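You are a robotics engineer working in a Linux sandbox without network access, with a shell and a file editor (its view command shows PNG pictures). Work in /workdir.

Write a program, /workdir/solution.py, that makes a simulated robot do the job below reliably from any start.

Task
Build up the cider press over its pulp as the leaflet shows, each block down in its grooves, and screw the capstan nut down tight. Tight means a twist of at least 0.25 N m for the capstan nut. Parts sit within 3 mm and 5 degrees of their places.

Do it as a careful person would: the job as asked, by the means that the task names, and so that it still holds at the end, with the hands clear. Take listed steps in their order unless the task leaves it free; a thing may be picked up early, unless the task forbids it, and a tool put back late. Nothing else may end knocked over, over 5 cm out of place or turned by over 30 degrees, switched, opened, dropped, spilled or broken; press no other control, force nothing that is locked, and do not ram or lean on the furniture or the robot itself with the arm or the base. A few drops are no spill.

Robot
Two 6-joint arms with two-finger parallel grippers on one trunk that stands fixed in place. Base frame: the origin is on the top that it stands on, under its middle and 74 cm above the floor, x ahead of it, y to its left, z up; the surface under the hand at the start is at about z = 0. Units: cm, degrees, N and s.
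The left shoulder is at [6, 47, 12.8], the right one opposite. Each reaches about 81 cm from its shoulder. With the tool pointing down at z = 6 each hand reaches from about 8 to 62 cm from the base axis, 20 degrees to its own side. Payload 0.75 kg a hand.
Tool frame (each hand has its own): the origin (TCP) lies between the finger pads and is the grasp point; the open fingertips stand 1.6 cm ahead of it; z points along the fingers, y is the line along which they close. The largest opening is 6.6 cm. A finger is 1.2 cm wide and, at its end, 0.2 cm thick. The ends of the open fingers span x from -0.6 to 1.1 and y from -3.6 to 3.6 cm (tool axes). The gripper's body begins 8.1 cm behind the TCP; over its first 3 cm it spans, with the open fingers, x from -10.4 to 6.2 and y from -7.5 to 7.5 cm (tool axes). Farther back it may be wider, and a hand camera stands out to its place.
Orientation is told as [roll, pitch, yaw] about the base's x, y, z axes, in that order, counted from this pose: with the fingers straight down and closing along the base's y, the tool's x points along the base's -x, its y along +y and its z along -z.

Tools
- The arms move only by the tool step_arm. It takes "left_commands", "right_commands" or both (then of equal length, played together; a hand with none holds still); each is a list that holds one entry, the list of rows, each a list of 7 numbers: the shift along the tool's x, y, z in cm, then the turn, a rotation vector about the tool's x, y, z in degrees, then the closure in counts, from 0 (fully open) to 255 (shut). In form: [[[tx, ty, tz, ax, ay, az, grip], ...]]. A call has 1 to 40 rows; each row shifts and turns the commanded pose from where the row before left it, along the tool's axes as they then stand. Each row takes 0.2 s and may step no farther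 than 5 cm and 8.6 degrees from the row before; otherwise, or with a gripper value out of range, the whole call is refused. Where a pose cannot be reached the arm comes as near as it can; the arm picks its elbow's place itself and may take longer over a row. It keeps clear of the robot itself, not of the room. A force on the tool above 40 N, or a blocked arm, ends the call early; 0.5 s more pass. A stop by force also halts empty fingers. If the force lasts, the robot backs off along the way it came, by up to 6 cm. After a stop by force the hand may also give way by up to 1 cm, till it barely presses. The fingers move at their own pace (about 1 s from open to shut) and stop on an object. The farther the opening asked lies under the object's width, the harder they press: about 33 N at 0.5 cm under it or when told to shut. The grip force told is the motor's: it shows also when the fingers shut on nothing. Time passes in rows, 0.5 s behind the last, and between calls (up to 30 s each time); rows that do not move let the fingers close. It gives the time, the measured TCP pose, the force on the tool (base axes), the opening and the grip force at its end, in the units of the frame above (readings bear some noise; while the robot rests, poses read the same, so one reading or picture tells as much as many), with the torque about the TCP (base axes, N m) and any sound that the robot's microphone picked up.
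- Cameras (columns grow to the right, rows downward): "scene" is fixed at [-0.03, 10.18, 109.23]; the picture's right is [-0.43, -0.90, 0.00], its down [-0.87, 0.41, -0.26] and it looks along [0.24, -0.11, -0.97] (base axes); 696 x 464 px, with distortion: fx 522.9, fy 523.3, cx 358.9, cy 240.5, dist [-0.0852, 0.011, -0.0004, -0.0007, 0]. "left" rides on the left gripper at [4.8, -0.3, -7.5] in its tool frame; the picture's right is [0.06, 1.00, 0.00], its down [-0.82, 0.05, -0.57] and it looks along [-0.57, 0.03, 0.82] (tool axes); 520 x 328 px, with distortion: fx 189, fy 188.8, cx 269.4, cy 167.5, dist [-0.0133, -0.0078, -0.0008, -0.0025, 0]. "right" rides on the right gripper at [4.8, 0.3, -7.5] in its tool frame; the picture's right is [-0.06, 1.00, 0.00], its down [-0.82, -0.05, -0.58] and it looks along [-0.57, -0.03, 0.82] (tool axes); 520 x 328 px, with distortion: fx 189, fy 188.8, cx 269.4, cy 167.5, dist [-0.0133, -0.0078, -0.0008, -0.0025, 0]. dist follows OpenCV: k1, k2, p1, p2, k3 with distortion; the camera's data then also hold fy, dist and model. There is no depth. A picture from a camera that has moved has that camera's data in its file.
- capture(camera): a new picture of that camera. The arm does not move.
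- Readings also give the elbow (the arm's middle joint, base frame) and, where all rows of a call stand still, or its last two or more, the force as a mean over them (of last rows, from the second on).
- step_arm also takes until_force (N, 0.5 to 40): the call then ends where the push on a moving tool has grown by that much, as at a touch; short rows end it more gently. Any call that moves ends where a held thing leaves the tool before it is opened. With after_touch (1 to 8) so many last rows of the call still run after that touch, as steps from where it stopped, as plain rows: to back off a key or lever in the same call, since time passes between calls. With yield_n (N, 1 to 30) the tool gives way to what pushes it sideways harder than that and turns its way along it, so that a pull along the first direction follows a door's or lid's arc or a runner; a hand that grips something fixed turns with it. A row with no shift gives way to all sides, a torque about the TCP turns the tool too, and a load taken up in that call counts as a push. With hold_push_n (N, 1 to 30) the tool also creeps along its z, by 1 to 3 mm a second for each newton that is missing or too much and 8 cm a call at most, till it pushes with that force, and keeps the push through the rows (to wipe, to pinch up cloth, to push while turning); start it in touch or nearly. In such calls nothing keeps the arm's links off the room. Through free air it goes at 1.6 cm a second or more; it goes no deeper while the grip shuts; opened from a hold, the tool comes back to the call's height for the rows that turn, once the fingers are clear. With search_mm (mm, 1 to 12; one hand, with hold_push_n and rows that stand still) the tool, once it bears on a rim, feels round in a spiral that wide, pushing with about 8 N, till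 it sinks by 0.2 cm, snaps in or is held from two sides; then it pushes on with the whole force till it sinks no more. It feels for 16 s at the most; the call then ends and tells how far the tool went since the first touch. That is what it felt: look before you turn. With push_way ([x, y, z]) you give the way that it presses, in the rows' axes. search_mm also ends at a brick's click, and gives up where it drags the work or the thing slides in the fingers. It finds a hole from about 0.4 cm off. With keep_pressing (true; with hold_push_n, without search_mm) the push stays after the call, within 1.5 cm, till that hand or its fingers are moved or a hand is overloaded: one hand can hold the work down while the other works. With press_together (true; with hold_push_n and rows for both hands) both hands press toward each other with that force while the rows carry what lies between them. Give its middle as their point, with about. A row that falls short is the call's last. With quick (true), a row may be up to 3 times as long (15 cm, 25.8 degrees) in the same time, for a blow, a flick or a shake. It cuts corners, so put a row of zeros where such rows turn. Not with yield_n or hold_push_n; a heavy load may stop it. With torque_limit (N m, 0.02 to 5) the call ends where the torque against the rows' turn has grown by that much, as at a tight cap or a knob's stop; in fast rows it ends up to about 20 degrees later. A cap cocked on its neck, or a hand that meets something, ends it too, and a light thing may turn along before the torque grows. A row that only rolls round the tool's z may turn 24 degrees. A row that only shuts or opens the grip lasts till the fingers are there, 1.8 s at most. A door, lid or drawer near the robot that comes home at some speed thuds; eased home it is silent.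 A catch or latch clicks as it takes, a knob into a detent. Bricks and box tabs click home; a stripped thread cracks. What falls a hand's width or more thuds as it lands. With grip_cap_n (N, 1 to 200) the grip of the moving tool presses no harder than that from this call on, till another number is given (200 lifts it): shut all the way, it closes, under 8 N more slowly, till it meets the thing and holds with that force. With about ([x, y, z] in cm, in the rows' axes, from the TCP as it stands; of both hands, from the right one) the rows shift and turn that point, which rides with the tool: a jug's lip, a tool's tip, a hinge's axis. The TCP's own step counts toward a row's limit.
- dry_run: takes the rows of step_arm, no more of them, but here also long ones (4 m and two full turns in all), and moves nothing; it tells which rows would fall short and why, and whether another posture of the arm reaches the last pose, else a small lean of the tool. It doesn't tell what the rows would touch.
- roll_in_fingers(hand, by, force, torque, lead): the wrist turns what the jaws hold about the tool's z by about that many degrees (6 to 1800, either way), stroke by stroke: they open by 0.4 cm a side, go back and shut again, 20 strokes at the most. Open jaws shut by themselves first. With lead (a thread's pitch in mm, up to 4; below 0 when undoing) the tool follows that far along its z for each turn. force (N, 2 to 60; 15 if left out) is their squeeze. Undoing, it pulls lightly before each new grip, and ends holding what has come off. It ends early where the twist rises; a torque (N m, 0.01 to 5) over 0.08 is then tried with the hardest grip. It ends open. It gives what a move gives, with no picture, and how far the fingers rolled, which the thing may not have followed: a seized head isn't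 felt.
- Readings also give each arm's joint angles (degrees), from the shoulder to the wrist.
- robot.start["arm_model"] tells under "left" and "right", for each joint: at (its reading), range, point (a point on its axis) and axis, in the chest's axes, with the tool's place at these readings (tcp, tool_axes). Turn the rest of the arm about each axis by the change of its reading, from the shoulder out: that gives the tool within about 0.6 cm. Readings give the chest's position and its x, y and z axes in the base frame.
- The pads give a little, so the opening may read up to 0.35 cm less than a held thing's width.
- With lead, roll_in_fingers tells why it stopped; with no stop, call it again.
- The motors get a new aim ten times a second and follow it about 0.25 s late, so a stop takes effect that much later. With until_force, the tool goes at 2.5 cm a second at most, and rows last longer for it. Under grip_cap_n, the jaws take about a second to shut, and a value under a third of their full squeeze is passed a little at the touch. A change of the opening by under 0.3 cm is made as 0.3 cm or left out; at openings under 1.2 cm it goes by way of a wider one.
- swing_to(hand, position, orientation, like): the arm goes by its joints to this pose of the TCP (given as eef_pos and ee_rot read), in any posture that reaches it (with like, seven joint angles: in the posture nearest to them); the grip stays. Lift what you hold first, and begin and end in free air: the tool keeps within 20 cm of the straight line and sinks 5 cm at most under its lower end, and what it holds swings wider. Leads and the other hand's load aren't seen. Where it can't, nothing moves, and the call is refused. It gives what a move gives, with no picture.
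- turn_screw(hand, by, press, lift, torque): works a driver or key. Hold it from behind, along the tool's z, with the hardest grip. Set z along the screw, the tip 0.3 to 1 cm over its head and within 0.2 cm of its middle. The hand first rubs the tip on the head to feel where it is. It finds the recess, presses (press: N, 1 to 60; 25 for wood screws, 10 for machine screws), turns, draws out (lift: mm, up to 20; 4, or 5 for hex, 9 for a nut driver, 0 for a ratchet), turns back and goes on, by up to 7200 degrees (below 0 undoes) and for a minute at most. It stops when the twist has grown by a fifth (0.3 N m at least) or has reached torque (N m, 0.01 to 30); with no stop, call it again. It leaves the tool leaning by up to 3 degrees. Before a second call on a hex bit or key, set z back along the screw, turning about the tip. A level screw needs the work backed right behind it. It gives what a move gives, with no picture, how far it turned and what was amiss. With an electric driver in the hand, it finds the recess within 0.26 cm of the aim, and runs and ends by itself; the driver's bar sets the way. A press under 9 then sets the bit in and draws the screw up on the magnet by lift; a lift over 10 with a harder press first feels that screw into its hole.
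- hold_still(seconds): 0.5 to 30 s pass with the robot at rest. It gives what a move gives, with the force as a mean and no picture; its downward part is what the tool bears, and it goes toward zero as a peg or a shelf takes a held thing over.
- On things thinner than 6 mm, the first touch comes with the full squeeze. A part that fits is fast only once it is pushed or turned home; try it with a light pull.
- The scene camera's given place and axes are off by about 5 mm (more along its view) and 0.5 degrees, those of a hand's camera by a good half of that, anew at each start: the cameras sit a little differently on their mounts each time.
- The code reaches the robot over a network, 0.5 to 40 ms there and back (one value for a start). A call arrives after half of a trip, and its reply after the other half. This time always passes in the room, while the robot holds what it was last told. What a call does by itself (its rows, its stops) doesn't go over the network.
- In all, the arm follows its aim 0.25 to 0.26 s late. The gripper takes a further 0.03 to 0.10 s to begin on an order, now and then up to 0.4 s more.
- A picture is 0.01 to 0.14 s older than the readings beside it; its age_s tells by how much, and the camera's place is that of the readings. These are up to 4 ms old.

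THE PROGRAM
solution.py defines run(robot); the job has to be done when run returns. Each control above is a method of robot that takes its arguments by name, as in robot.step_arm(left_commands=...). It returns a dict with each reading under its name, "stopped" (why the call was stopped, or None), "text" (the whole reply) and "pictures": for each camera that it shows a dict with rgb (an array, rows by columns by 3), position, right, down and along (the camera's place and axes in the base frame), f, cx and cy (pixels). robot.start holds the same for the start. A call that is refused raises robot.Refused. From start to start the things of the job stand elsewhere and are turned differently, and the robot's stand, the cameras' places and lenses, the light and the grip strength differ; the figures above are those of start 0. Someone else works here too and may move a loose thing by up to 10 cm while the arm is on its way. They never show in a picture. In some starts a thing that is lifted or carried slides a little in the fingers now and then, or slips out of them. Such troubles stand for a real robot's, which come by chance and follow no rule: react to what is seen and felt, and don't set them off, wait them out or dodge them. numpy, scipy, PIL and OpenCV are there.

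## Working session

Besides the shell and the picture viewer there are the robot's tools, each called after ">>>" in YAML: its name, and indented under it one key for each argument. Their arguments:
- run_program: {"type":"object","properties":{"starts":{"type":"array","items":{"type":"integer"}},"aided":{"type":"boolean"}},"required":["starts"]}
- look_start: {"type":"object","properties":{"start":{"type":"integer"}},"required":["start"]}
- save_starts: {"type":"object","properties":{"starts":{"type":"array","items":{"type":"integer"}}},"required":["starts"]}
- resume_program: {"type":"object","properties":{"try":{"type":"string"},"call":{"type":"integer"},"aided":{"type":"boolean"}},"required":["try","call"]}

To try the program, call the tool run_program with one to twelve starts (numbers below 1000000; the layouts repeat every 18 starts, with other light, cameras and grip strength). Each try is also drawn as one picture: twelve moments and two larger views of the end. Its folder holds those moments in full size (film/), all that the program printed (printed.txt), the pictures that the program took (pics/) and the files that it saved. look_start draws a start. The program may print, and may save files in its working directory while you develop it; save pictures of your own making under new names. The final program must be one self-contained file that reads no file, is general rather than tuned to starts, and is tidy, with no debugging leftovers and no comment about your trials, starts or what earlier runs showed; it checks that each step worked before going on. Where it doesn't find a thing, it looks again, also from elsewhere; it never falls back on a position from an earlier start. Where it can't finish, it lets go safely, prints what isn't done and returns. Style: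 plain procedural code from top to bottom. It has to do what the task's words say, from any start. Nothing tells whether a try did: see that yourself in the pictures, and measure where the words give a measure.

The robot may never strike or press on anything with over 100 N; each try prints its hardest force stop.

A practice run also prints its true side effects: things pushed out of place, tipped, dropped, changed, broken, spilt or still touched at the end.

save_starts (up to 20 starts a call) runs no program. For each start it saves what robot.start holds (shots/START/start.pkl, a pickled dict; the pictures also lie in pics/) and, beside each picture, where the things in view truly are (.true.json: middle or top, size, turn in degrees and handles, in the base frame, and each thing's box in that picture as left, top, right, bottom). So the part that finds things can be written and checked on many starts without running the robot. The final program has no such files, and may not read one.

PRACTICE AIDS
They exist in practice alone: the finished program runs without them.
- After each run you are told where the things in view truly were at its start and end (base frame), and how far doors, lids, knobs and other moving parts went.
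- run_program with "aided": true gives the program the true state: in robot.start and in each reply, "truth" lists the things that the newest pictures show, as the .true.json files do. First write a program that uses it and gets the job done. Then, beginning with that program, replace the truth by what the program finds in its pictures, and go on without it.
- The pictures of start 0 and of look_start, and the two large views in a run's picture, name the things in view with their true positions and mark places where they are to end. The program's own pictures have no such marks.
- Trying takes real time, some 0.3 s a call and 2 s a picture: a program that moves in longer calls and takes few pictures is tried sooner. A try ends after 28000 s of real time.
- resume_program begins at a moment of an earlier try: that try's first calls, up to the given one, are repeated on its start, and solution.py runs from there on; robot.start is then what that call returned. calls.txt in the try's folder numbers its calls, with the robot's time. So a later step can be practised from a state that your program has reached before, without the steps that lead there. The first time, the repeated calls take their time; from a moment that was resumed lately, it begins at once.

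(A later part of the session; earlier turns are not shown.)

```bash
cd /workdir/dev; cat act.py
```

```text
from plan import *

# ---------------------------------------------------------------- moving the arms

DEAD_BAND = np.array([0.15, 0.85, 0.45, 0.2, 0.3, 0.22])    # degrees by which friction holds each joint back
TOO_LITTLE = np.array([0.05, 0.1, 0.1, 0.1, 0.1, 0.2])      # degrees that are not worth moving a joint for
SHOULDER = np.array([0, 1.0, 0, 0, 0, 0])
FOREARM = make_shape([box(-4, 4, -4, 4, -33, 3)], unseen=1)
SHUT = 255


class Trouble(Exception):
    """A step did not work out; the job takes stock and goes on from there."""


def take_readings(job, reply):
    for arm in job['arms']:
        arm['read'] = read_tool(reply, arm['name'])
        arm['q'] = joints_for(arm, arm['read'])
        arm['opening'] = reply[arm['name'] + '_opening']
        arm['twist'] = -np.array(reply[arm['name'] + '_ft_torque']) @ arm['read'][:3, 2]
        if arm['load']:
            arm['load']['pose'] = tool(arm) @ arm['hold']


def tool(arm):
    return true_tool(arm, arm['q'])


def other(job, arm):
    return job['arms'][arm is job['arms'][0]]


def play(job, arm, rows, **options):
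    """Runs rows; gives the reason if they were stopped."""
    for first in range(0, len(rows), 40):
        reply = job['robot'].step_arm(**{arm['name'] + '_commands': [rows[first:first + 40]]}, **options)
        take_readings(job, reply)
        for row in rows[first:first + 40]:
            arm['aim'] = arm['aim'] @ pose(row[:3], row[3:6])
        if reply['stopped'] or gap(arm['aim'], arm['read'])[0] > 4:
            arm['aim'] = arm['read']
        if arm['load'] and arm['opening'] < arm['grasp']['width'] - 0.7:
            thing, arm['load'] = arm['load'], None
            forget(job, thing)
            raise Trouble(f"the {thing['kind']} slipped out of the {arm['name']} hand")
        if reply['stopped']:
            return reply['stopped']
    return None


def drive(job, arm, path, free=True):
    """Goes through joint angles, aiming each joint ahead by what friction and weight hold it back."""
    aims, last, side = [arm['aim']], arm['q'], np.zeros(6)
    for q in path:
        moving = np.abs(q - last) > TOO_LITTLE
        side, last = np.where(moving, np.sign(q - last), side), np.where(moving, q, last)
        aims += straight(aims[-1], tool_at(arm, q + arm['sag'] + side * DEAD_BAND), 4.8, 8.4)
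    stopped = play(job, arm, rows_between(aims + aims[-1:], arm['grip']))
    if stopped:
        raise Trouble(f"the {arm['name']} arm was stopped: {stopped}")
    if free:
        arm['sag'] = np.clip(arm['sag'] + 0.45 * np.clip(path[-1] - arm['q'], -0.9, 0.9), -1.4, 1.4)


def glide(job, arm, *poses, pace=1.0, free=True):
    """Takes the tool along straight lines through true poses."""
    marks = [tool(arm)]
    for X in poses:
        marks += straight(marks[-1], X, pace, 5.0)
    path = [joints(arm, X) for X in marks[1:]]
    if min(map(leeway, path)) < min(-6, leeway(arm['q']) - 1):
        raise Trouble(f"the {arm['name']} arm cannot reach there")
    drive(job, arm, path, free)


def line_up(job, arm, frame, P, within, free=True):
    """Brings a frame that rides with the tool to P, within so much along and about its axes.

    Small misses are made up with the shoulder and the wrist alone, since those slip in the finest steps.
    """
    within, light = np.array(within), np.eye(6)[[1, 3, 4, 5]]
    for attempt in range(9):
        now = tool(arm) @ frame
        miss = six(inv(now) @ P) / within
        if np.abs(miss).max() < 1:
            break
        if attempt > 1 and gap(now, P)[0] > 0.9:
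            raise Trouble(f"the {arm['name']} hand is held back")
        effects = np.array([six(inv(now) @ true_tool(arm, arm['q'] + one) @ frame) / within for one in light]).T
        step = np.linalg.lstsq(effects, miss, rcond=None)[0]
        if np.abs(effects @ step - miss).max() > 0.8 or np.abs(step).max() > 2.5:
            glide(job, arm, P @ inv(frame), pace=0.8, free=free)
        else:
            step[0] *= abs(six(inv(now) @ P)[:3] @ now[2, :3]) > 0.7 * within[2]
            drive(job, arm, [arm['q'] + step @ light], free)


def raised(arm, q, by):
    """The posture in which the shoulder alone has raised the tool by so much."""
    return q + SHOULDER * by / ((true_tool(arm, q + SHOULDER) - true_tool(arm, q)) @ PINCH)[2, 3]


def swung(arm, frame, P, by):
    """The pose from which the shoulder alone lowers a frame that rides with the tool by so much to P."""
    return true_tool(arm, raised(arm, joints(arm, P @ inv(frame)), by)) @ frame


def heave(job, arm, by):
    """Raises or lowers the tool with the shoulder alone, which leaves it lined up."""
    drive(job, arm, joint_line(arm, [arm['q'], raised(arm, arm['q'], by)], pace=0.4), free=False)


def counts_for(opening):
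    return int(np.clip(round(SHUT * (1 - opening / 6.6)), 0, SHUT))


def set_grip(job, arm, opening):
    """Opens the fingers that far, or shuts them where the opening is 0."""
    arm['grip'] = counts_for(opening)
    play(job, arm, [[0.0] * 6 + [arm['grip']]])


def middle(thing):
    return apply(thing['pose'], SHAPES[thing['kind']]['middle'])


def forget(job, thing):
    job['things'] = [one for one in job['things'] if one is not thing]
    job['lost'] = middle(thing)


def obstacles_for(job, without=None):
    return job['fixtures'] + [(SHAPES[thing['kind']], thing['pose']) for thing in job['things'] if thing is not without]


def arm_solids(arm, q, opening):
    return [(gripper_shape(opening), true_tool(arm, q)), (FOREARM, forearm_frame(arm, q + arm['offsets']))]


def travel(job, arm, X):
    """Takes the tool to a true pose by a way round everything."""
    points, spare = gripper_skin(max(arm['opening'], 6.6 * (1 - arm['grip'] / SHUT)))
    if arm['load']:
        carried = apply(arm['hold'], skin(SHAPES[arm['load']['kind']]['solids'], 0.9))
        points, spare = np.vstack([points, carried]), np.r_[spare, np.zeros(len(carried))]
    partner = other(job, arm)
    obstacles = obstacles_for(job, arm['load']) + arm_solids(partner, partner['q'], partner['opening'])
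    way = find_way(arm, arm['q'], joints(arm, X), (points, spare), obstacles, job['dice'])
    if way is None:
        raise Trouble(f"the {arm['name']} arm finds no free way")
    drive(job, arm, joint_line(arm, way, 3.0 if arm['load'] else 4.0, 7.5))


# ---------------------------------------------------------------- looking with the hands' cameras

FINGER_OUTLINE = [((-1.32, 0.23, -3), (-0.1, 0, 1.6)), ((0, 0, 1.6), (0.76, 0, 1.6)), ((0.86, 0.25, 1.6), (1.85, 1.95, -3))]
IN_HAND = (0.35, 0.15, 0.35, 3, 9, 3)       # how far a load may have slid, along and about the axes of the pads
AT_REST = (0.1, 0.1, 0.03, 0.2, 0.2, 0.7)
ASTRAY = (0.5, 0.5, 0.5, 4, 4, 5)
SHOWS = 0.33                                # the least share of a thing's edges that counts as seen


def camera_skew(view, read, opening):
    """How a hand's camera sits beside its given place, told by the outline of the dark fingers in its picture."""
    share = np.linspace(0.05, 0.95, 24)[:, None]
    lines = [((np.array(line) + (0, opening / 2, 0)) * (1, side, 1))[::side] for side in (1, -1) for line in FINGER_OUTLINE]
    points = apply(inv(view['read']) @ read, np.vstack([a + share * (b - a) for a, b in lines]))
    grey, move = cv2.GaussianBlur(view['rgb'].mean(axis=2), (0, 0), 0.7), np.zeros(6)
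    for span in (16, 8, 3, 3):
        pixels = project(view, apply(pose(move[:3], move[3:]), points))
        along = unit(np.gradient(pixels.reshape(len(lines), -1, 2), axis=1).reshape(-1, 2))
        outward, steps = np.c_[along[:, 1], -along[:, 0]], np.arange(-span, span + 0.1, 0.25)
        tone = read_at(grey if span < 4 else np.log(grey + 25), pixels[:, None] + steps[:, None] * outward[:, None])
        edges = pixels + steps[np.gradient(tone, axis=1).argmax(axis=1), None] * outward

        def misses(guess):
            off = np.sum((edges - project(view, apply(pose(guess[:3], guess[3:]), points))) * outward, axis=1)
            return np.r_[off / (1 + off ** 2) ** 0.4 / 1.5, guess / 0.28]
        move = least_squares(misses, move).x
    return inv(pose(move[:3], move[3:]))


def make_arm(start, hand):
    arm = dict(read_links(start, hand), name=hand, offsets=np.zeros(6), drift=STILL, fixes=[], sag=-0.45 * SHOULDER,
               grip=0, load=None, aim=read_tool(start, hand))
    view = make_view(start['pictures'][hand])
    arm['skew'] = camera_skew(view, arm['aim'], start[hand + '_opening'])
    arm['mount'] = inv(arm['aim']) @ view['read'] @ arm['skew']
    return arm


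def learn_drift(arm, X, sure):
    """Takes in that the tool truly is at X; the joints' offsets are fitted to all the fixes that were sure."""
    def misses(guess):
        offs = [six(inv(shift(*guess[6:]) @ tool_at(arm, q + guess[:6])) @ Y) for q, Y in arm['fixes']]
        return np.r_[(np.array(offs) / np.repeat([0.15, 0.45], 3)).ravel(), guess / np.repeat([2.5, 0.8], [6, 3])]
    if sure and all(np.abs(q - arm['q']).max() > 10 for q, _ in arm['fixes']):
        arm['fixes'] = arm['fixes'][-15:] + [(arm['q'], X)]
        arm['offsets'] = least_squares(misses, np.zeros(9), loss='soft_l1', f_scale=2, max_nfev=12).x[:6]
    T = tool_at(arm, arm['q'] + arm['offsets'])
    arm['drift'] = X @ inv(T)
    arm['drift'][:3, 3] = (X - T)[:3, 3]


def look(job, arm):
    view = make_view(job['robot'].capture(camera=arm['name'])['pictures'][arm['name']])
    arm['mount'] = inv(arm['read']) @ view['read'] @ arm['skew']
    return dict(view, camera=arm['name'], pose=tool(arm) @ arm['mount'])


def screens_in(job, view, thing):
    """What may hide a thing's edges from a camera: (shape, pose in its frame, margin)."""
    screens = [(gripper_shape(arm['opening'] + 0.2, arm['name'] != view['camera']), tool(arm), 0.2) for arm in job['arms']]
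    screens += [(SHAPES[one['kind']], one['pose'], -0.02 if one['placed'] else 0.05)
                for one in [job['press']] + job['things'] if one is not thing]
    return [(shape, inv(view['pose']) @ T, margin) for shape, T, margin in screens]


def sighting(job, view, thing, stiff, reach=None, moves=(STILL,)):
    """A thing's pose in a camera's frame, the share of its edges that showed, their number and the information."""
    case = view, SHAPES[thing['kind']], inv(view['pose']) @ thing['pose'], stiff, screens_in(job, view, thing)
    return locate(*case, reach, moves) if reach else fit(*case, spans=(3, 2, 2))


def sight(job, view, thing, stiff, reach, moves=(STILL,)):
    """Measures a thing's pose anew in one picture; tells whether it showed."""
    T, share = sighting(job, view, thing, stiff, reach, moves)[:2]
    if share > SHOWS:
        thing['pose'] = view['pose'] @ T
    return share > SHOWS


def in_hand(arm):
    """The stiffness with which a load is expected where it was held, the reach of a search, and its likely slides."""
    hold = inv(PINCH) @ arm['hold']
    return stiffness(IN_HAND, hold), 1.0, [inv(hold) @ spin(y=a) @ hold for a in (0, -10, 10, -22, 22)]


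def trusted(T, info):
    """The information of a sighting, less what errors common to all its edges take away."""
    away = T[:3, :3].T @ T[:3, 3]
    floor = np.diag([0.015, 0.015, 0.015, 0.12, 0.12, 0.12]) ** 2
    floor[:3, :3] += np.outer(away, away) * 0.004 ** 2
    return np.linalg.solve(np.eye(6) + info @ floor, info)


def sight_press(job, view, spread):
    """The press in a hand's picture; it is sought farther off where it does not show as expected."""
    found = sighting(job, view, job['press'], stiffness(spread), 2.5 * spread[0])
    if found[1] < 0.48 and found[2] > 150:
        corners = [spin(x, y, z) for x in (-3, 3) for y in (-3, 3) for z in (-3, 3)]
        wider = sighting(job, view, job['press'], stiffness([1.5] * 3 + [4.5] * 3), 4, corners)
        if wider[1] > max(0.45, found[1] + 0.08):
            return wider, True
    return found, False


def survey(job, arms, loose=None, rough=False, turns=(0,)):
    """Looks at the press with the hands' cameras; learns their drifts and where the parts on and over it are.

    loose is a part that is held or may have moved, by one of the turns too. Gives the greatest share of its
    edges that a picture showed.
    """
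    views = [look(job, arm) for arm in arms]
    things = [job['press']] + [one for one in job['things'] if one['placed'] and one is not loose] + [loose] * bool(loose)
    holder = next((arm for arm in arms if loose and arm['load'] is loose), None)
    poses = [view['pose'] for view in views] + [thing['pose'] for thing in things]
    slacks = [np.repeat([1.0, 3.0], 3) * (1.5 if not arm['fixes'] else 0.5 if rough else 0.25) for arm in arms]
    slacks += [[1e-3] * 6] + [np.array(ASTRAY) * (2, 2, 2, 5, 5, 9) if one is loose else AT_REST for one in things[1:]]
    search = in_hand(holder) if holder else (stiffness(np.array(ASTRAY) * (1, 1, 1, 1, 1, len(turns))), 1.3, [spin(z=a) for a in turns])
    for searching in (True, False):
        sightings, shares, sure = [], np.zeros((len(views), len(things))), []
        for i, view in enumerate(views):
            for k, thing in enumerate(things):
                if not searching:
                    found = sighting(job, view, thing, stiffness([0.2] * 3 + [1.5] * 3))
                elif k == 0:
                    found, far = sight_press(job, view, slacks[i])
                    slacks[i] = slacks[i] * (1 + 5 * far)
                elif thing is loose:
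                    found = sighting(job, view, thing, *search)
                else:
                    continue
                if found[1] > SHOWS and found[2] > (150 if searching and k == 0 else 20):
                    sightings.append((i, len(views) + k, found[0], trusted(found[0], found[3])))
                    shares[i, k] = found[1]
                sure += [found[1] > 0.48 and found[2] > 250] * (k == 0)
        if holder:
            sightings.append((arms.index(holder), len(poses) - 1, inv(holder['mount']) @ holder['hold'], search[0]))
        best = reconcile(poses, slacks, sightings)
        for thing, T in zip(things[1:], best[len(views) + 1:]):
            thing['pose'] = T
        for arm, view, T, fix in zip(arms, views, best, sure):
            view['pose'] = T
            learn_drift(arm, T @ inv(arm['mount']), fix and not searching)
    if holder:
        holder['hold'] = inv(tool(holder)) @ loose['pose']
    if not shares[:, 0].any():
        raise Trouble('the press does not show')
    return shares[:, -1].max()


def eye_pose(arm, target, around, height, away, aside=20):
    """The tool's pose whose camera looks at a point from a bearing, an elevation and a distance, past the fingertips."""
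    line = pose(target, (0, 0, around - 180)) @ spin(y=height - 90) @ shift(z=away)
    return line @ spin(y=aside) @ TOOL_DOWN @ shift(*-arm['mount'][:3, 3])


def watch_poses(job, arm):
    """Where a hand can look at the top of the press from its own side, and how far from it."""
    side, top = np.sign(arm['shoulder'][1]), apply(job['press']['pose'], (0, 0, 2.5))
    for away in (23, 26, 29, 33):
        for around in (65, 80, 95, 110, 125):
            for height in (28, 38):
                yield eye_pose(arm, top, around * side, height, away), away


def take_post(job, arm, work=(), part=None):
    """Sends a free hand to watch the press, clear of the other's tool poses and with the part (kind, pose) in view."""
    partner = other(job, arm)
    postures = [partner['q']] + [joints(partner, X) for X in work]
    obstacles = obstacles_for(job) + [solid for q in postures for solid in arm_solids(partner, q, 5)]
    choices = []
    for X, away in watch_poses(job, arm):
        q, eye = joints(arm, X), (X @ arm['mount'])[:3, 3]
        if leeway(q) > 0 and arm_room(arm, q, gripper_skin(6.6), obstacles) > 1.8:
            cost = away / 10 + 0.3 * (gap(tool(arm), X)[0] > 1.5)
            if part:
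                points = apply(inv(work[-1]) @ part[1], SHAPES[part[0]]['points'][::5])
                cost += 3 * hidden_by(gripper_shape(2), apply(inv(work[-1]), eye), points, 0.3).mean()
                cost += abs(unit(eye - part[1][:3, 3]) @ unit((work[-1] @ partner['mount'] - part[1])[:3, 3]))
            choices.append((cost, X))
    if not choices:
        raise Trouble(f"the {arm['name']} hand has no room to watch the press")
    X = min(choices, key=lambda choice: choice[0])[1]
    if gap(tool(arm), X)[0] > 1.5:
        arm['grip'] = 0
        travel(job, arm, X)
        survey(job, [arm], rough=True)


# ---------------------------------------------------------------- picking up and putting in place

UNDER = {'long block': 'half plate', 'dark block': 'long block', 'thrust bar': 'dark block'}
# how closely a part is lined up over its place, along and about its own axes
WITHIN = {'half plate': (0.07, 0.06, 0.25, 1.3, 1.3, 0.5), 'long block': (0.07, 0.05, 0.22, 1.5, 1.2, 0.4),
          'dark block': (0.06, 0.05, 0.22, 1.5, 1.2, 0.5), 'thrust bar': (0.07, 0.07, 0.25, 1.5, 1.5, 0.6),
          'collar': (0.06, 0.06, 0.25, 4, 4, 12), 'nut': (0.06, 0.06, 0.25, 1.5, 1.5, 12)}
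LEAD_IN = 0.7               # how far the nut sinks onto the spindle before its thread takes


def pick(job, arm, thing, grasp):
    """Takes up a thing that the hand hovers over, with a last look from close by."""
    within = np.array([0.15, 0.15, 0.18, 1.5, 2, 1.5])
    line_up(job, arm, PINCH, backed_off(thing['pose'] @ grasp['tool'], 2.5) @ PINCH, 2.2 * within)
    if not sight(job, look(job, arm), thing, stiffness([0.3] * 3 + [2] * 3), 0.8):
        forget(job, thing)
        raise Trouble(f"the {thing['kind']} is not where it was")
    line_up(job, arm, PINCH, thing['pose'] @ grasp['tool'] @ PINCH, within)
    set_grip(job, arm, 0)
    if abs(arm['opening'] - grasp['width'] + 0.15) > 0.4:
        raise Trouble(f"the fingers shut to {arm['opening']} cm on the {thing['kind']}")
    site = inv(tool(arm)) @ thing['pose'] @ grasp['site']
    square = np.degrees(np.cross(site[:3, 1], (0, np.sign(site[1, 1]), 0)))
    arm['hold'] = pose(site[:3, 3] * (1, 0, 1), square) @ shift(*-site[:3, 3]) @ site @ inv(grasp['site'])
    arm['load'], arm['grasp'], thing['placed'] = thing, grasp, False
    glide(job, arm, shift(z=1.5) @ tool(arm), shift(z=4) @ tool(arm))
    regard_load(job, arm)


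def regard_load(job, arm):
    """Measures how the load sits in the fingers, and for a block that lay on its side where its notches are."""
    thing, view = arm['load'], look(job, arm)
    if sight(job, view, thing, *in_hand(arm)):
        if arm['grasp']['width'] == 2.6:
            case = view, SHAPES[thing['kind']], screens_in(job, view, thing)
            thing['pose'] = max(rolled_over(thing['kind'], thing['pose']),
                                key=lambda T: evidence(*case[:2], inv(view['pose']) @ T, case[2]))
        arm['hold'] = inv(tool(arm)) @ thing['pose']


def placed(job, kind):
    return [thing for thing in job['things'] if thing['placed'] and thing['kind'] == kind]


def place_of(job, kind, side):
    """Where a part belongs in the press as the leaflet shows it."""
    aside = {'half plate': spin(z=90 - 90 * side), 'long block': shift(y=side * GROOVE),
             'dark block': shift(x=side * GROOVE) @ spin(z=90)}.get(kind, STILL)
    return job['press']['pose'] @ shift(z=LEVEL[kind]) @ aside


def seat(job, kind, side):
    """Where a part goes down into the grooves of the parts under it, as those lie."""
    if kind not in UNDER:
        return place_of(job, kind, side)
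    level = job['press']['pose'] @ shift(z=LEVEL[kind])
    outward = {'long block': (0, side, 0), 'dark block': (side, 0, 0), 'thrust bar': (0, 0, 0)}[kind]
    ends = []
    for under in placed(job, UNDER[kind]):
        T = inv(level) @ under['pose']
        slot = GROOVE * np.round(outward @ T[:3, :3]) + (2.8 * (kind == 'long block'), 0, 0)
        ends.append(apply(T, slot) * (1, 1, 0))
    along = unit(ends[0] - ends[1])
    return level @ pose((ends[0] - along * (ends[0] @ along)) * (kind != 'thrust bar'), (0, 0, heading(along)))


def goals_for(job, kind):
    """The ways down into a kind's free places: a pose over the press, then pairs of poses before and after it enters."""
    top = SPINDLE_TOP - LEVEL[kind]
    heights = {'half plate': [3.5, 1.6, 0], 'long block': [3.5, 1.0, 0], 'dark block': [2.7, 1.05, 0],
               'thrust bar': [top + 1.8, top + 0.5, top - 0.8, 1.05, 0], 'collar': [top + 1.8, top + 0.5, top - 0.7, 0.6],
               'nut': [top + 1.8, top + 0.5, top - 0.5]}[kind]
    outward = [1.2 * (kind == 'half plate')] + [0] * 4
    turns = {'half plate': [0], 'collar': range(0, 360, 15), 'nut': range(0, 360, 15)}.get(kind, [0, 180])
    seats = [seat(job, kind, side) for side in (1, -1)[:COUNT[kind]]]
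    return [[S @ spin(z=a) @ shift(x, 0, z) for x, z in zip(outward, heights)] for S in seats for a in turns
            if all(np.linalg.norm(middle(one) - apply(S, SHAPES[kind]['middle'])) > 3 for one in placed(job, kind))]


def misfit(thing, P):
    """How far a part lies beside P, and how far it stands over it: by its highest corner, or a ring by its middle."""
    shape, T = SHAPES[thing['kind']], inv(P) @ thing['pose']
    marks = shape['middle'][None] if thing['kind'] in ('collar', 'nut') else shape['corners']
    return np.linalg.norm((apply(T, shape['middle']) - shape['middle'])[:2]), (apply(T, marks) - marks)[:, 2].max()


def get_ready(job, arm, goal, stage):
    """Lines the load up for a stage of its way down; gives that way anew, as the parts under it are seen to lie."""
    kind = arm['load']['kind']
    goal = min(goals_for(job, kind), key=lambda one: sum(gap(one[-1], goal[-1])))
    entry = 0.75 if goal[stage + 1][2, 3] > job['press']['pose'][2, 3] + SPINDLE_TOP - 1 else 0.25
    ready = swung(arm, arm['hold'], shift(z=entry) @ goal[stage + 1], (goal[stage] - goal[stage + 1])[2, 3] - entry)
    threaded = stage > 1
    line_up(job, arm, arm['hold'], ready, WITHIN[kind] + np.array([0.15, 0.15, 0, 0, 0, 0]) * threaded, not threaded)
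    return goal


def insert(job, arm, goal):
    """Brings the load over its place, lines it up by sight and lowers it, trying again where it lands on an edge."""
    thing, both = arm['load'], [arm, other(job, arm)]
    kind = thing['kind']
    take_post(job, both[1], [P @ inv(arm['hold']) for P in goal], (kind, goal[-1]))
    travel(job, arm, goal[0] @ inv(arm['hold']))
    survey(job, both, thing, rough=True)
    for stage in range(1, len(goal) - 1, 2):
        get_ready(job, arm, goal, stage)
        survey(job, both, thing)
        for attempt in range(10):
            goal = get_ready(job, arm, goal, stage)
            heave(job, arm, (goal[stage + 1] - thing['pose'])[2, 3] - 0.15)
            survey(job, both, thing)
            beside, over = misfit(thing, goal[stage + 1])
            job['notes'].append('%.2f/%.2f' % (beside, over))
            if over < 0.3 and beside < (0.11 + 0.025 * attempt if COUNT[kind] == 2 else 0.25):
                break
            heave(job, arm, max(0.5, (goal[stage] - thing['pose'])[2, 3]))
        else:
            raise Trouble(f'the {kind} does not go in')
    if kind == 'collar':
        glide(job, arm, shift(*(goal[-1] - thing['pose'])[:3, 3]) @ tool(arm), pace=0.5, free=False)


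def set_down(job, arm, goal):
    """Puts the load on the board, lowering it until the hand no longer follows."""
    travel(job, arm, goal[0] @ inv(arm['hold']))
    regard_load(job, arm)
    P = min(rolled_over(arm['load']['kind'], goal[-1]), key=lambda T: gap(T, arm['load']['pose'])[1])
    line_up(job, arm, arm['hold'], swung(arm, arm['hold'], P, 1.3), (0.4, 0.4, 0.4, 1.2, 1.2, 1.2))
    heave(job, arm, (P - arm['load']['pose'])[2, 3])
    for _ in range(3):
        before = tool(arm)[2, 3]
        heave(job, arm, -0.5)
        if before - tool(arm)[2, 3] < 0.2:
            break
    drive(job, arm, [arm['q']], free=False)


def let_go(job, arm):
    """Opens the fingers round the load and draws them back."""
    arm['load'] = None
    set_grip(job, arm, arm['grasp']['width'] + 1.0)
    glide(job, arm, backed_off(tool(arm), 4.5))


# ---------------------------------------------------------------- screwing the nut down

KEY = shift(z=1.0)          # on the axis that the wrist rolls about, level with the pads
KEY_OPENING, KEY_LIFT = 4.2, 3.2
FIRM = 0.6                  # N m: well over the twist asked for, since the reading holds the wrist's friction too


def key_pose(job, arm, nut):
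    """The pose of KEY with the fingers between the nut's wings and the wrist wound back, and how far it leans.

    Upright, the tool cannot reach the top of the spindle, so it leans toward the shoulder by as little as it can.
    """
    at = np.r_[job['press']['pose'][:2, 3], nut['pose'][2, 3] + 1.8]
    tilt = np.cross(UP, unit((arm['shoulder'] - at) * (1, 1, 0)))
    for lean in range(3, 40):
        poses = [pose(at, tilt * lean) @ spin(z=heading(nut['pose'][:3, 0]) + a) @ TOOL_DOWN for a in range(45, 360, 90)]
        postures = [joints(arm, P @ inv(KEY)) for P in poses]
        choices = [(q[5], P) for q, P in zip(postures, poses) if leeway(q) > 1 and q[2] > 28]
        if choices:
            return min(choices, key=lambda choice: choice[0])[1], lean
    return None, np.inf


def set_key(job, arm, nut):
    """From over the nut, winds the wrist back and lowers the fingers between the wings."""
    for _ in range(4):
        lifted = raised(arm, joints(arm, key_pose(job, arm, nut)[0] @ inv(KEY)), KEY_LIFT)
        drive(job, arm, joint_line(arm, [arm['q'], lifted], turn=8))
        if not survey(job, [arm, other(job, arm)], nut, turns=(0, -18, 18, -36, 36)):
            raise Trouble('the nut does not show on the spindle')
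        P = key_pose(job, arm, nut)[0]
        line_up(job, arm, KEY, swung(arm, KEY, P, KEY_LIFT), (0.15, 0.15, 0.45, 2.5, 2.5, 3))
        heave(job, arm, (P - tool(arm) @ KEY)[2, 3] + 0.25)
        if abs((P - tool(arm) @ KEY)[2, 3]) > 0.3:
            heave(job, arm, np.clip((P - tool(arm) @ KEY)[2, 3], -0.7, 0.7))
        if (tool(arm) @ KEY - P)[2, 3] < 0.45:
            drive(job, arm, [arm['q']], free=False)
            return
        heave(job, arm, KEY_LIFT - (tool(arm) @ KEY - P)[2, 3])
    raise Trouble("the fingers do not go between the nut's wings")


def roll(job, arm, nut, by, step, **options):
    """Rolls the wrist, and the nut with it; gives the reason if it was stopped."""
    before, count = arm['q'][5], int(np.ceil(abs(by) / step))
    stopped = play(job, arm, [[0.0] * 5 + [float(by / count), arm['grip']]] * count, **options)
    if by > 0:
        nut['pose'] = nut['pose'] @ spin(z=before - arm['q'][5])
    return stopped


def screw_down(job, nut):
    """Turns the nut down stroke by stroke, the fingers as a key between its wings, until it is tight."""
    arm = min(job['arms'], key=lambda one: key_pose(job, one, nut)[1])
    P = key_pose(job, arm, nut)[0]
    if P is None:
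        raise Trouble('the nut is out of reach')
    take_post(job, other(job, arm), [P @ spin(z=a) @ inv(KEY) for a in range(270, -1, -45)])
    arm['grip'] = counts_for(KEY_OPENING)
    travel(job, arm, swung(arm, KEY, P, KEY_LIFT) @ inv(KEY))
    survey(job, [arm], rough=True)
    for _ in range(16):
        set_key(job, arm, nut)
        if roll(job, arm, nut, 160 - arm['q'][5], 8, torque_limit=0.15):
            for _ in range(20):
                if arm['twist'] < FIRM and arm['q'][5] < 168:
                    roll(job, arm, nut, 3, 3)
        twist = arm['twist']
        roll(job, arm, nut, -6 - 6 * max(twist, 0), 8)
        heave(job, arm, KEY_LIFT + (key_pose(job, arm, nut)[0] - tool(arm) @ KEY)[2, 3])
        job['notes'].append('%.2f/%.2f' % (misfit(nut, place_of(job, 'nut', 1))[1], twist))
        if twist >= FIRM and misfit(nut, place_of(job, 'nut', 1))[1] < 0.25:
            return twist
    raise Trouble('the nut does not come down tight')
```

```bash
cd /workdir/dev; cat job.py harness.py build.py mkstate.py rl.py t32.py t34.py t35.py
```

```text
from act import *

# ---------------------------------------------------------------- keeping track of the loose parts

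UPPER_ARM = make_shape([box(-6, 7, -5, 5, -33, 5)], unseen=1)
TABLE = (27, 50)            # half the patch round the board that is searched
SWEEP = [None] + [(x, side * y) for y in (26, 10) for side in (-1, 1) for x in (-11, 12)]


def loose(job, kind=None):
    return [thing for thing in job['things'] if not thing['placed'] and kind in (None, thing['kind'])]


def park(job, outward=18):
    """Swings both hands out to the sides, where they hide nothing."""
    for arm in job['arms']:
        out = pose(arm['shoulder'] * (1, 1, 0), (0, 0, outward * np.sign(arm['shoulder'][1])))
        travel(job, arm, out @ shift(23, 0, 30) @ TOOL_DOWN)


def look_down(job):
    """A picture from the scene's camera."""
    view = make_view(job['robot'].capture(camera='scene')['pictures']['scene'])
    return dict(view, camera='scene', pose=job.get('overhead', view['pose']))


def find_press(job):
    """Finds the board, the press and the leaflet, with the arms first here and then there."""
    for outward, camera in ((18, None), (70, None), (-35, 0), (-35, 1)):
        park(job, outward)
        view = look_down(job) if camera is None else look(job, job['arms'][camera])
        stand = find_stand(view)
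        if stand:
            job['board'], job['press'] = ({'kind': kind, 'pose': T, 'placed': True} for kind, T in zip(('board', 'press'), stand))
            job['fixtures'] = list(zip((SHAPES['board'], PRESS_HULL, LEAFLET), stand)) + job['fixtures']
            job['tint'] = board_tint(view, stand[0])
            if camera is None:
                job['overhead'] = view['pose']
            return take_stock(job, view, stand[0][:2, 3], TABLE)
    raise Trouble('the press is not to be seen')


def blinds(job, view):
    """What hides the table from a camera: (shape, pose in its frame, margin)."""
    solids = job['fixtures'][1:] + [(SHAPES[thing['kind']], thing['pose']) for thing in job['things'] if thing['placed']]
    solids = [(shape, T, -0.3) for shape, T in solids]
    for arm in job['arms']:
        if arm['name'] == view['camera']:
            solids.append((gripper_shape(arm['opening'] + 0.2, False), tool(arm), 0.2))
        else:
            elbow = forearm_frame(arm, arm['q']) @ shift(z=-arm['fore']) @ spin(y=-arm['q'][2])
            solids += [(shape, T, 0.8) for shape, T in arm_solids(arm, arm['q'], arm['opening']) + [(UPPER_ARM, elbow)]]
    return [(shape, inv(view['pose']) @ T, margin) for shape, T, margin in solids]


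def overlap(one, another):
    return np.mean(depth_in(SHAPES[one['kind']], apply(inv(one['pose']) @ another['pose'], SHAPES[another['kind']]['core'])) < 0.3)


def take_stock(job, view, centre, half):
    """Brings the list of loose parts up to date from a picture of a patch of the table; gives those that it shows."""
    screens, tint = blinds(job, view), board_tint(view, job['board']['pose'], job['tint'])
    kinds = [kind for kind in LEVEL if len(placed(job, kind)) < COUNT[kind]]
    fresh, unseen = find_parts(view, kinds, job['board']['pose'], centre, half, tint, screens), []
    for thing in loose(job):
        clear = in_sight(view, apply(thing['pose'], SHAPES[thing['kind']]['core']), screens)[1].mean()
        if clear > 0.7 and (np.abs(middle(thing)[:2] - centre) < half).all():
            fresh.append(examine(view, thing['kind'], [thing['pose']], tint, screens))
        else:
            unseen.append(thing)
    kept = [thing for thing in job['things'] if thing['placed']]
    for thing in sorted(fresh + unseen, key=lambda one: -one['score'] - 0.05 * any(one is new for new in fresh)):
        if (thing['score'] > FOUND and sum(one['kind'] == thing['kind'] for one in kept) < COUNT[thing['kind']]
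                and all(max(overlap(one, thing), overlap(thing, one)) < 0.25 for one in kept)):
            kept.append(thing)
    job['things'] = kept
    for thing in loose(job, 'thrust bar') + loose(job, 'collar'):
        job['rests'].setdefault(thing['kind'], thing['pose'])
    return [thing for thing in kept if any(thing is new for new in fresh)]


def look_about(job, arm, centre, half):
    """Takes stock with a hand's camera, whose pose is first mended by the edges of the board and the press."""
    view, things = look(job, arm), [job['board'], job['press']]
    slack, sightings = np.repeat([0.7, 1.5], 3), []
    for k, thing in enumerate(things):
        T, share, count, info = sighting(job, view, thing, stiffness(slack, inv(view['pose']) @ thing['pose']), 3)
        if share > 0.45 and count > (25, 150)[k]:
            sightings.append((0, k + 1, T, trusted(T, info)))
    view['pose'] = reconcile([view['pose']] + [thing['pose'] for thing in things], [slack] + [[0.1] * 6] * 2, sightings)[0]
    learn_drift(arm, view['pose'] @ inv(arm['mount']), False)
    return take_stock(job, view, centre, half)


def make_way(job, arm, work):
    """Sends the other hand off if it is near tool poses that this one needs."""
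    partner = other(job, arm)
    solids = [solid for X in work for solid in arm_solids(arm, joints(arm, X), 6.6)]
    if arm_room(partner, partner['q'], gripper_skin(6.6), solids) < 2.4:
        take_post(job, partner, work)


def look_over(job, spot):
    """Looks down at a spot on the table with the hand on that side."""
    arm, obstacles = job['arms'][int(spot[1] < 0)], obstacles_for(job)
    bearing, arm['grip'] = heading(arm['shoulder'] - spot), 0
    poses = [eye_pose(arm, spot, bearing + around, height, away, 14) for away in (30, 36) for height in (75, 62, 50)
             for around in job['dice'].uniform(-60, 60, 4)]
    costs = [poses_cost(arm, [shift(z=-3) @ X], 6.6, obstacles) + 0.02 * k for k, X in enumerate(poses)]
    if min(costs) < np.inf:
        make_way(job, arm, [poses[np.argmin(costs)]])
        travel(job, arm, poses[np.argmin(costs)])
        look_about(job, arm, spot[:2], (17, 17))


def seek(job, kind):
    """Looks for a part where one was last lost, then in turn from overhead and with the hands all over the table."""
    if job['lost'] is not None:
        spot, job['lost'] = job['lost'] * (1, 1, 0) + 2 * UP, None
        look_over(job, spot)
    for _ in SWEEP:
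        if loose(job, kind):
            return
        place, job['sweeps'] = SWEEP[job['sweeps'] % len(SWEEP)], job['sweeps'] + 1
        if place is None:
            park(job)
            take_stock(job, look_down(job), job['board']['pose'][:2, 3], TABLE)
        else:
            look_over(job, apply(job['board']['pose'], (*place, 1)))
    if not loose(job, kind):
        raise Trouble(f'no {kind} is to be seen')


# ---------------------------------------------------------------- the job


def resting_goals(job, thing, stance):
    """Ways to put a part on a free patch of the board in a stance; on end, only where it can be turned upright from."""
    kind, board, on_end = thing['kind'], job['board']['pose'], bool(abs(stance[2, 0]) > 0.5)
    obstacles = obstacles_for(job, thing)[1:] + [(SHAPES[one], shift(z=-1) @ T) for one, T in job['rests'].items()]
    spots = [apply(board, (x, y, 0)) for x in range(-9, 10, 3) for y in range(-33, 34, 3)]
    costs = [0.1 * abs(spot[1] - 20 * np.sign(middle(thing)[1])) + job['dice'].uniform()
             - room(spot[None] + UP, np.array([-9.0]), obstacles, 10) for spot in spots]
    body, goals = skin(SHAPES[kind]['solids'], 1.5), []
    again = [{'tool': pose((0, 0, 1.4), (0, 0, a)) @ spin(y=lean) @ TOOL_DOWN @ inv(PINCH), 'opening': 4.6, 'graze': -0.1}
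             for a in (0, 180) for lean in (-42, 42)]
    for spot in (spots[k] for k in np.argsort(costs)[:6]):
        arm = job['arms'][int(spot[1] < 0)]
        for P in (pose(spot, (0, 0, a)) @ stance @ spin(z=end) for a in range(0, 360, 30) for end in (0, 180)[:1 + on_end]):
            if room(apply(P, body), np.full(len(body), -1.0), obstacles) > 2.0 and not (
                    on_end and min(taking_cost(arm, P, grasp, obstacles_for(job, thing)) for grasp in again) > 2):
                goals.append([shift(z=3) @ P, P])
    return goals


def ways_on(job, thing):
    """The lists of goals for a part, the best first: its place in the press, or a rest from which to take it anew."""
    kind = thing['kind']
    yield goals_for(job, kind)
    yield resting_goals(job, thing, lying(kind, 0))
    if kind in BLOCKS:
        yield resting_goals(job, thing, shift(z=SHAPES[kind]['high'][0]) @ spin(y=90) @ shift(*-SHAPES[kind]['middle']))
        yield resting_goals(job, thing, lying(kind, 90)) + resting_goals(job, thing, lying(kind, 180))


def choose_move(job, thing):
    """The hand, grasp and goal for a part; the more went wrong with its kind, the more the grasp is left to chance."""
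    for graze in (0.0, 0.5):
        choices = [dict(grasp, cost=grasp['cost'] + job['dice'].uniform(0, min(job['troubles'], 3)))
                   for grasp in grasps(thing['kind'], thing['pose'], graze)]
        for goals in ways_on(job, thing):
            move = best_move(job['arms'], thing['pose'], choices, goals, obstacles_for(job, thing))
            if move:
                return move
    forget(job, thing)
    raise Trouble(f"no hand can take the {thing['kind']} as it lies")


def settle(job, arm, thing, fresh):
    """Shifts the hand's height and all that it has just seen, so that a part on the table rests on it."""
    foot = apply(thing['pose'], SHAPES[thing['kind']]['corners'])[:, 2].min()
    levels = np.array([0, BOARD_TOP] + [BOARD_TOP + 1] * (thing['kind'] in job['rests']))
    level = levels[np.abs(levels - foot).argmin()]
    if abs(level - foot) < 1.2:
        arm['drift'] = shift(z=level - foot) @ arm['drift']
        for one in fresh:
            one['pose'] = shift(z=level - foot) @ one['pose']


def approach(job, kind):
    """Brings a hand over a part of a kind, looking again and choosing anew until it lies as the grasp needs it."""
    for _ in range(6):
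        if not loose(job, kind):
            seek(job, kind)
        thing = max(loose(job, kind), key=lambda one: one['score'] + one.get('visited', 0))
        arm, grasp, goal = choose_move(job, thing)
        X, arm['grip'] = thing['pose'] @ grasp['tool'], counts_for(grasp['opening'])
        make_way(job, arm, [backed_off(X, 7), X])
        travel(job, arm, backed_off(X, 7))
        fresh = look_about(job, arm, middle(thing)[:2], (14, 14))
        seen = min((one for one in fresh if one['kind'] == kind), key=lambda one: gap(one['pose'], thing['pose'])[0], default=None)
        if seen is None:
            forget(job, thing)
            job['sweeps'] += not loose(job, kind) and job['sweeps'] % len(SWEEP) == 0
            continue
        settle(job, arm, seen, fresh)
        alike = (seen['pose'] @ spin(z=a) for a in range(0, 360, SYMMETRY.get(kind, 180)))
        seen.update(pose=min(alike, key=lambda T: gap(T, thing['pose'])[1]), visited=1)
        moved, turned = gap(seen['pose'], thing['pose'])
        if moved < 2.5 and turned < 17 and taking_cost(arm, seen['pose'], grasp, obstacles_for(job, seen)) < np.inf:
            return arm, seen, grasp
    raise Trouble(f'the {kind} does not lie as it seemed')


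def choose_goal(job, arm, ways):
    """The number of the first list of goals that the load can reach as it is held, and the easiest goal in it."""
    for number, goals in enumerate(ways):
        goal = best_goal(arm, inv(arm['hold']), arm['grasp']['width'], goals, obstacles_for(job, arm['load']))[1]
        if goal:
            return number, goal
    raise Trouble(f"the {arm['load']['kind']} cannot be put anywhere as it is held")


def check_place(job, arm, thing):
    """Looks whether a part that was let go in the press is where it belongs, and books it as placed if so."""
    kind = thing['kind']
    if not survey(job, [arm, other(job, arm)], thing):
        forget(job, thing)
        raise Trouble(f'the {kind} does not show in the press')
    T = inv(job['press']['pose']) @ thing['pose']
    places = [place_of(job, kind, side) @ spin(z=a) for side in (1, -1) for a in range(0, 360, SYMMETRY.get(kind, 180))]
    beside, over = misfit(thing, min(places, key=lambda P: sum(gap(P, thing['pose']))))
    job['notes'].append('-> %.2f/%.2f' % (beside, over))
    if kind == 'nut':
        thing['placed'] = beside < 0.4 and T[2, 3] < SPINDLE_TOP - 0.3
    else:
        thing['placed'] = beside < 0.26 and over < 0.3
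        if thing['placed']:
            thing['pose'] = job['press']['pose'] @ pose((*T[:2, 3], LEVEL[kind]), (0, 0, heading(T[:3, 0])))
    if not thing['placed']:
        raise Trouble(f'the {kind} lies {beside:.1f} cm beside and {over:.1f} cm over its place')


def bring(job, kind):
    """Takes a part of a kind one move on: into the press, or to where it can be taken better."""
    arm, thing, grasp = approach(job, kind)
    pick(job, arm, thing, grasp)
    number, goal = choose_goal(job, arm, ways_on(job, thing))
    if number == 0:
        insert(job, arm, goal)
        let_go(job, arm)
        check_place(job, arm, thing)
    else:
        make_way(job, arm, [P @ inv(arm['hold']) for P in goal])
        set_down(job, arm, goal)
        let_go(job, arm)


def get_clear(job, arm):
    """Frees a hand after trouble: a load is lifted clear and put on the board, empty fingers open and draw back."""
    thing = arm['load']
    if thing is None:
        if arm['grip'] == SHUT:
            set_grip(job, arm, max(arm['opening'] + 1.2, 3))
        if arm_room(arm, arm['q'], gripper_skin(arm['opening']), obstacles_for(job)) < 2:
            glide(job, arm, backed_off(tool(arm), 4.5))
        return
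    over = inv(job['press']['pose']) @ thing['pose']
    threaded = np.hypot(*over[:2, 3]) < 1 and COUNT[thing['kind']] == 1
    glide(job, arm, shift(z=max(2, (SPINDLE_TOP + 1.5 - over[2, 3]) * threaded)) @ tool(arm))
    goal = choose_goal(job, arm, list(ways_on(job, thing))[1:])[1]
    make_way(job, arm, [P @ inv(arm['hold']) for P in goal])
    set_down(job, arm, goal)
    let_go(job, arm)


def next_step(job):
    """Does the next thing that the leaflet asks for."""
    for arm in job['arms']:
        if job['troubled']:
            get_clear(job, arm)
    job['troubled'] = False
    if job['press'] is None:
        find_press(job)
        for arm in job['arms']:
            take_post(job, arm)
    kind = next((kind for kind in LEVEL if len(placed(job, kind)) < COUNT[kind]), None)
    if kind is None:
        job['twist'] = screw_down(job, placed(job, 'nut')[0])
        return
    before = len(placed(job, kind))
    bring(job, kind)
    job['troubles'] *= len(placed(job, kind)) == before


def new_job(robot):
    arms = [make_arm(robot.start, hand) for hand in HANDS]
    fixtures = [(MAST, STILL)] + [(ARM_BASE, shift(*arm['shoulder'][:2])) for arm in arms]
    job = {'robot': robot, 'arms': arms, 'dice': np.random.default_rng(0), 'fixtures': fixtures, 'press': None, 'things': [],
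           'rests': {}, 'lost': None, 'sweeps': 0, 'troubles': 0, 'troubled': False, 'twist': None, 'notes': []}
    take_readings(job, robot.start)
    return job
import pickle, time, traceback
LOG=[]
def rough_pose(t):
    k={'brass collar':'collar','capstan nut':'nut','basket press':'press','cider press board':'board'}.get(t['name'],t['name'])
    if 'yaw' not in t: return k,None
    c=t['centre']; Y=pose(c,[0,0,t['yaw']])
    if k=='half plate': return k,Y@spin(z=90)@shift(-3.65,0,-1.75)
    if k=='press': return k,pose([c[0]+1.2,c[1],14.8])
    if k not in LEVEL: return k,None
    hz=SHAPES[k]['high'][2]/2
    return k,(Y@spin(x=90) if t['tilt']>60 else Y)@shift(z=-hz)
def tlist(t): return [] if t is None else t['things'] if isinstance(t,dict) else t
def snapshot(job):
    return dict(press=job['press'] and dict(job['press']),fixtures=job['fixtures'],things=[dict(t) for t in job['things']],arms=[{k:(v if k!='load' else (None if v is None else ([t is v for t in job['things']]+[True]).index(True))) for k,v in a.items()} for a in job['arms']])
class Spy:
    def __init__(s,robot): s.r=robot; s.start=robot.start; s.Refused=robot.Refused; s.n=0; s.job=None; s.truth=[]; s.t=0
    def __getattr__(s,name):
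        def call(**k):
            r=getattr(s.r,name)(**k); s.n+=1
            if r.get('truth') is not None and name=='capture': s.truth=tlist(r['truth'])
            s.t=r.get('t',s.t)
            st=[f.name for f in traceback.extract_stack()[:-1]]; st=st[len(st)-st[::-1].index('run'):] if 'run' in st else st
            LOG.append(dict(n=s.n,call=name,args=k,stack=st,reply=r,job=snapshot(s.job) if s.job else None))
            return r
        return call
def true_job(robot):
    job={'robot':robot,'arms':[make_arm(robot.start,h) for h in HANDS],'dice':np.random.default_rng(0),'things':[],'fixtures':[],'press':None,'notes':[]}
    robot.job=job; take_readings(job,robot.start)
    T={(t['name'],tuple(t['centre'])):t for t in tlist(robot.start['truth'])}
    P=[rough_pose(t)[1] for t in T.values() if t['name']=='basket press'][0]; job['press']=dict(kind='press',pose=P,placed=True)
    job['fixtures']=[(PRESS_HULL,P),(SHAPES['board'],shift(z=-RIM)@P)]+[(LEAFLET,pose([*t['centre'][:2],0],[0,0,t['yaw']+90])@shift(-9.65)) for t in T.values() if 'leaflet' in t['name']]
    job['things']=[dict(kind=rough_pose(t)[0],pose=rough_pose(t)[1],placed=False) for t in T.values() if rough_pose(t)[0] in LEVEL]
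    return job
def true_of(robot,thing):
    return min([t for t in robot.truth if rough_pose(t)[0]==thing['kind']],key=lambda t:np.linalg.norm(rough_pose(t)[1][:3,3]-thing['pose'][:3,3]),default=None)
def resumed_job(robot):
    import base64,zlib
    s=pickle.loads(zlib.decompress(base64.b64decode(STATE)))
    job=dict(s,robot=robot,dice=np.random.default_rng(0),notes=[])
    for a in job['arms']: a['load']=None if a['load'] is None else job['things'][a['load']]
    P=job['press']['pose']; job['fixtures']=[(PRESS_HULL,P),(SHAPES['board'],shift(z=-RIM)@P)]+[(LEAFLET,T) for T in s['fixtures']]
    for a in job['arms']:
        a.setdefault('offsets',np.zeros(6)); a.setdefault('fixes',[])
    robot.job=job
    return job
import sys,re
out=[]
for f in sys.argv[1:]:
    s=open(f'/workdir/dev/{f}.py').read()
    s=re.sub(r'^from (geo|kin|parts|see|plan|act|job) import \*\n','',s,flags=re.M)
    out.append(s.strip('\n')+'\n')
open('/workdir/solution.py','w').write('\n\n'.join(out))
# usage: mkstate.py run n  -> state.py holds the job as it was after call n (taken from the entry after it)
from rl import *
import base64,zlib
L=load(sys.argv[1]); n=int(sys.argv[2]); s=dict([e for e in L if e['n']==n+1][0]['job']); s['fixtures']=[T for _,T in s['fixtures'][2:]]
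open('state.py','w').write('STATE=%r\n'%base64.b64encode(zlib.compress(pickle.dumps(s))))
from data import *
from act import *
import act
def rough_pose(t):
    k,W=rough(t); return k,(W[0] if W else None)
def getjob(snap):
    job=dict(press=snap['press'] if not isinstance(snap['press'],np.ndarray) else dict(kind='press',pose=snap['press'],placed=True),things=[dict(t) for t in snap['things']],arms=[dict(a) for a in snap['arms']],fixtures=snap.get('fixtures',[]))
    for a in job['arms']: a['load']=None if a['load'] is None else job['things'][a['load']]
    return job
def getview(e,job):
    cam=e['args']['camera']; v=make_view(e['reply']['pictures'][cam]); arm=None; v['camera']=cam
    if cam!='scene':
        arm=job['arms'][HANDS.index(cam)]; arm['mount']=inv(arm['read'])@v['read']@arm.get('skew',np.eye(4)); v['pose']=tool(arm)@arm['mount']
    else: v['pose']=v['read']
    return v,arm
def draw(job,v,s=2,box_=None,gamma=0.8,press=True):
    h,w=v['rgb'].shape[:2]; b=box_ or (0,0,w,h); im=None
    im=overlay(v,SHAPES['press'],inv(v['pose'])@(job['press']['pose'] if press else shift(z=900)),screens_in(job,v,job['press']),s=s,box_=b,gamma=gamma,col=(0,255,255))
    for t in job['things']: im=overlay(v,SHAPES[t['kind']],inv(v['pose'])@t['pose'],screens_in(job,v,t),s=s,box_=b,im=im,col=(0,255,0))
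    return im
def calls(L,a=0,b=9999):
    for e in L:
        if a<=e['n']<=b:
            r=e['reply']; x=''
            if e['call']=='step_arm':
                h=[k for k in e['args'] if 'commands' in k][0].split('_')[0]
                x=f"{h[0]} rows{len(e['args'][h+'_commands'][0])} p{r[h+'_eef_pos']} F{r[h+'_contact_force']} op{r[h+'_opening']} {r['stopped'] or ''}"
            elif e['call']=='capture': x=e['args']['camera']
            print(e['n'],r.get('t',''),'/'.join(e['stack'][:3]),x)

class Replay:
    def __init__(s,entries): s.e=list(entries)
    def capture(s,camera):
        e=s.e.pop(0); assert e['args']['camera']==camera; return e['reply']
# offline kinematic run of the planner over the layouts
from data import *
from job import *
from t13 import world
def fake(n):
    s=pickle.load(open(f'/workdir/shots/{n}/start.pkl','rb'))
    class R: start=s
    job=new_job(R); arms,T=world(n); P=[(rough(t)[0],rough(t)[1],t) for t in T if rough(t)[1]]
    press=[p[1][0] for p in P if p[0]=='press'][0]; board=shift(z=-RIM)@press
    v=make_view(s['pictures']['scene']); lf=[pose([*t['centre'][:2],0],[0,0,t['yaw']+90])@shift(-9.65) for t in T if 'leaflet' in t['name']] or [{5:pose([55.5,5.8,0],[0,0,3.1]),8:pose([54.1,6.9,0])}[n]]
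    job['board'],job['press']=({'kind':k,'pose':X,'placed':True} for k,X in(('board',board),('press',press)))
    job['fixtures']=[(SHAPES['board'],board),(PRESS_HULL,press),(LEAFLET,lf[0])]+job['fixtures']
    job['things']=[dict(kind=k,pose=W[0],placed=False,score=.6,tilt=t['tilt']) for k,W,t in P if k in LEVEL]
    for t in job['things']:
        if t['kind'] in('thrust bar','collar'): job['rests'][t['kind']]=t['pose']
    return job
if __name__=='__main__':
  for n in map(int,sys.argv[1:]):
    job=fake(n); out=[]
    for kind in LEVEL:
        for th in loose(job,kind):
            for k in range(4):
                t0=time.time()
                try: arm,g,goal=choose_move(job,th)
                except Trouble as e: out.append('NONE(%s %s t%d)'%(kind,middle(th).round(),th['tilt'])); job['things'].append(th); goal=goals_for(job,kind)[0]; th['pose']=goal[-1]; th['placed']=True; break
                final=len(goal)>2; X=goal[-1]@g['tool']
                out.append('%s%s%s%d/%d%s:%ds'%(kind[0],arm['name'][0].upper(),'' if final else '*',angle(-(th['pose']@g['tool'])[:3,2],UP),angle(-X[:3,2],UP),'n'*(g['opening']<min(6.5,g['width']+2))+'G'*(g['graze']>0),time.time()-t0)); th['pose']=goal[-1]
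                if final: th['placed']=True; break
    print(n,len(job['things']),*out,flush=True)
from t32 import *
job=fake(9); th=[t for t in job['things'] if t['kind']=='dark block' and t['tilt']>60][0]; R=job['arms'][1]; obs=obstacles_for(job,th)
res=[]
for g in grasps('dark block',th['pose'],0):
    if g['opening']>4: continue
    X=th['pose']@g['tool']; q=joints(R,X); b=gripper_skin(g['opening'])
    res.append((min(arm_room(R,joints(R,Y),b,obs) for Y in (X,backed_off(X,2.5),backed_off(X,7))),[round(arm_room(R,q,b,[o]),1) for o in obs[:3]],leeway(q),q.round(),X[:3,2].round(2),g['site'][:3,3]))
for r in sorted([r for r in res if r[2]>-10],key=lambda r:-r[0])[:8]: print(*r)
from data import *
L=load('006_start27'); l=[l for l in L if l['tag']=='dark block' and l['thing']['tilt']>60][0]; s=[l for l in L if l['hand']=='scene'][-1]
v=make_view(s['pic']); p=project(v,apply(inv(v['read']),np.array([[52,-13,1.]])))[0].astype(int)
montage([crop(l['pic']['rgb'],120,0,400,260,2.4,0.7),crop(s['pic']['rgb'],p[0]-50,p[1]-50,p[0]+50,p[1]+50,6.2,.7)],2)
```

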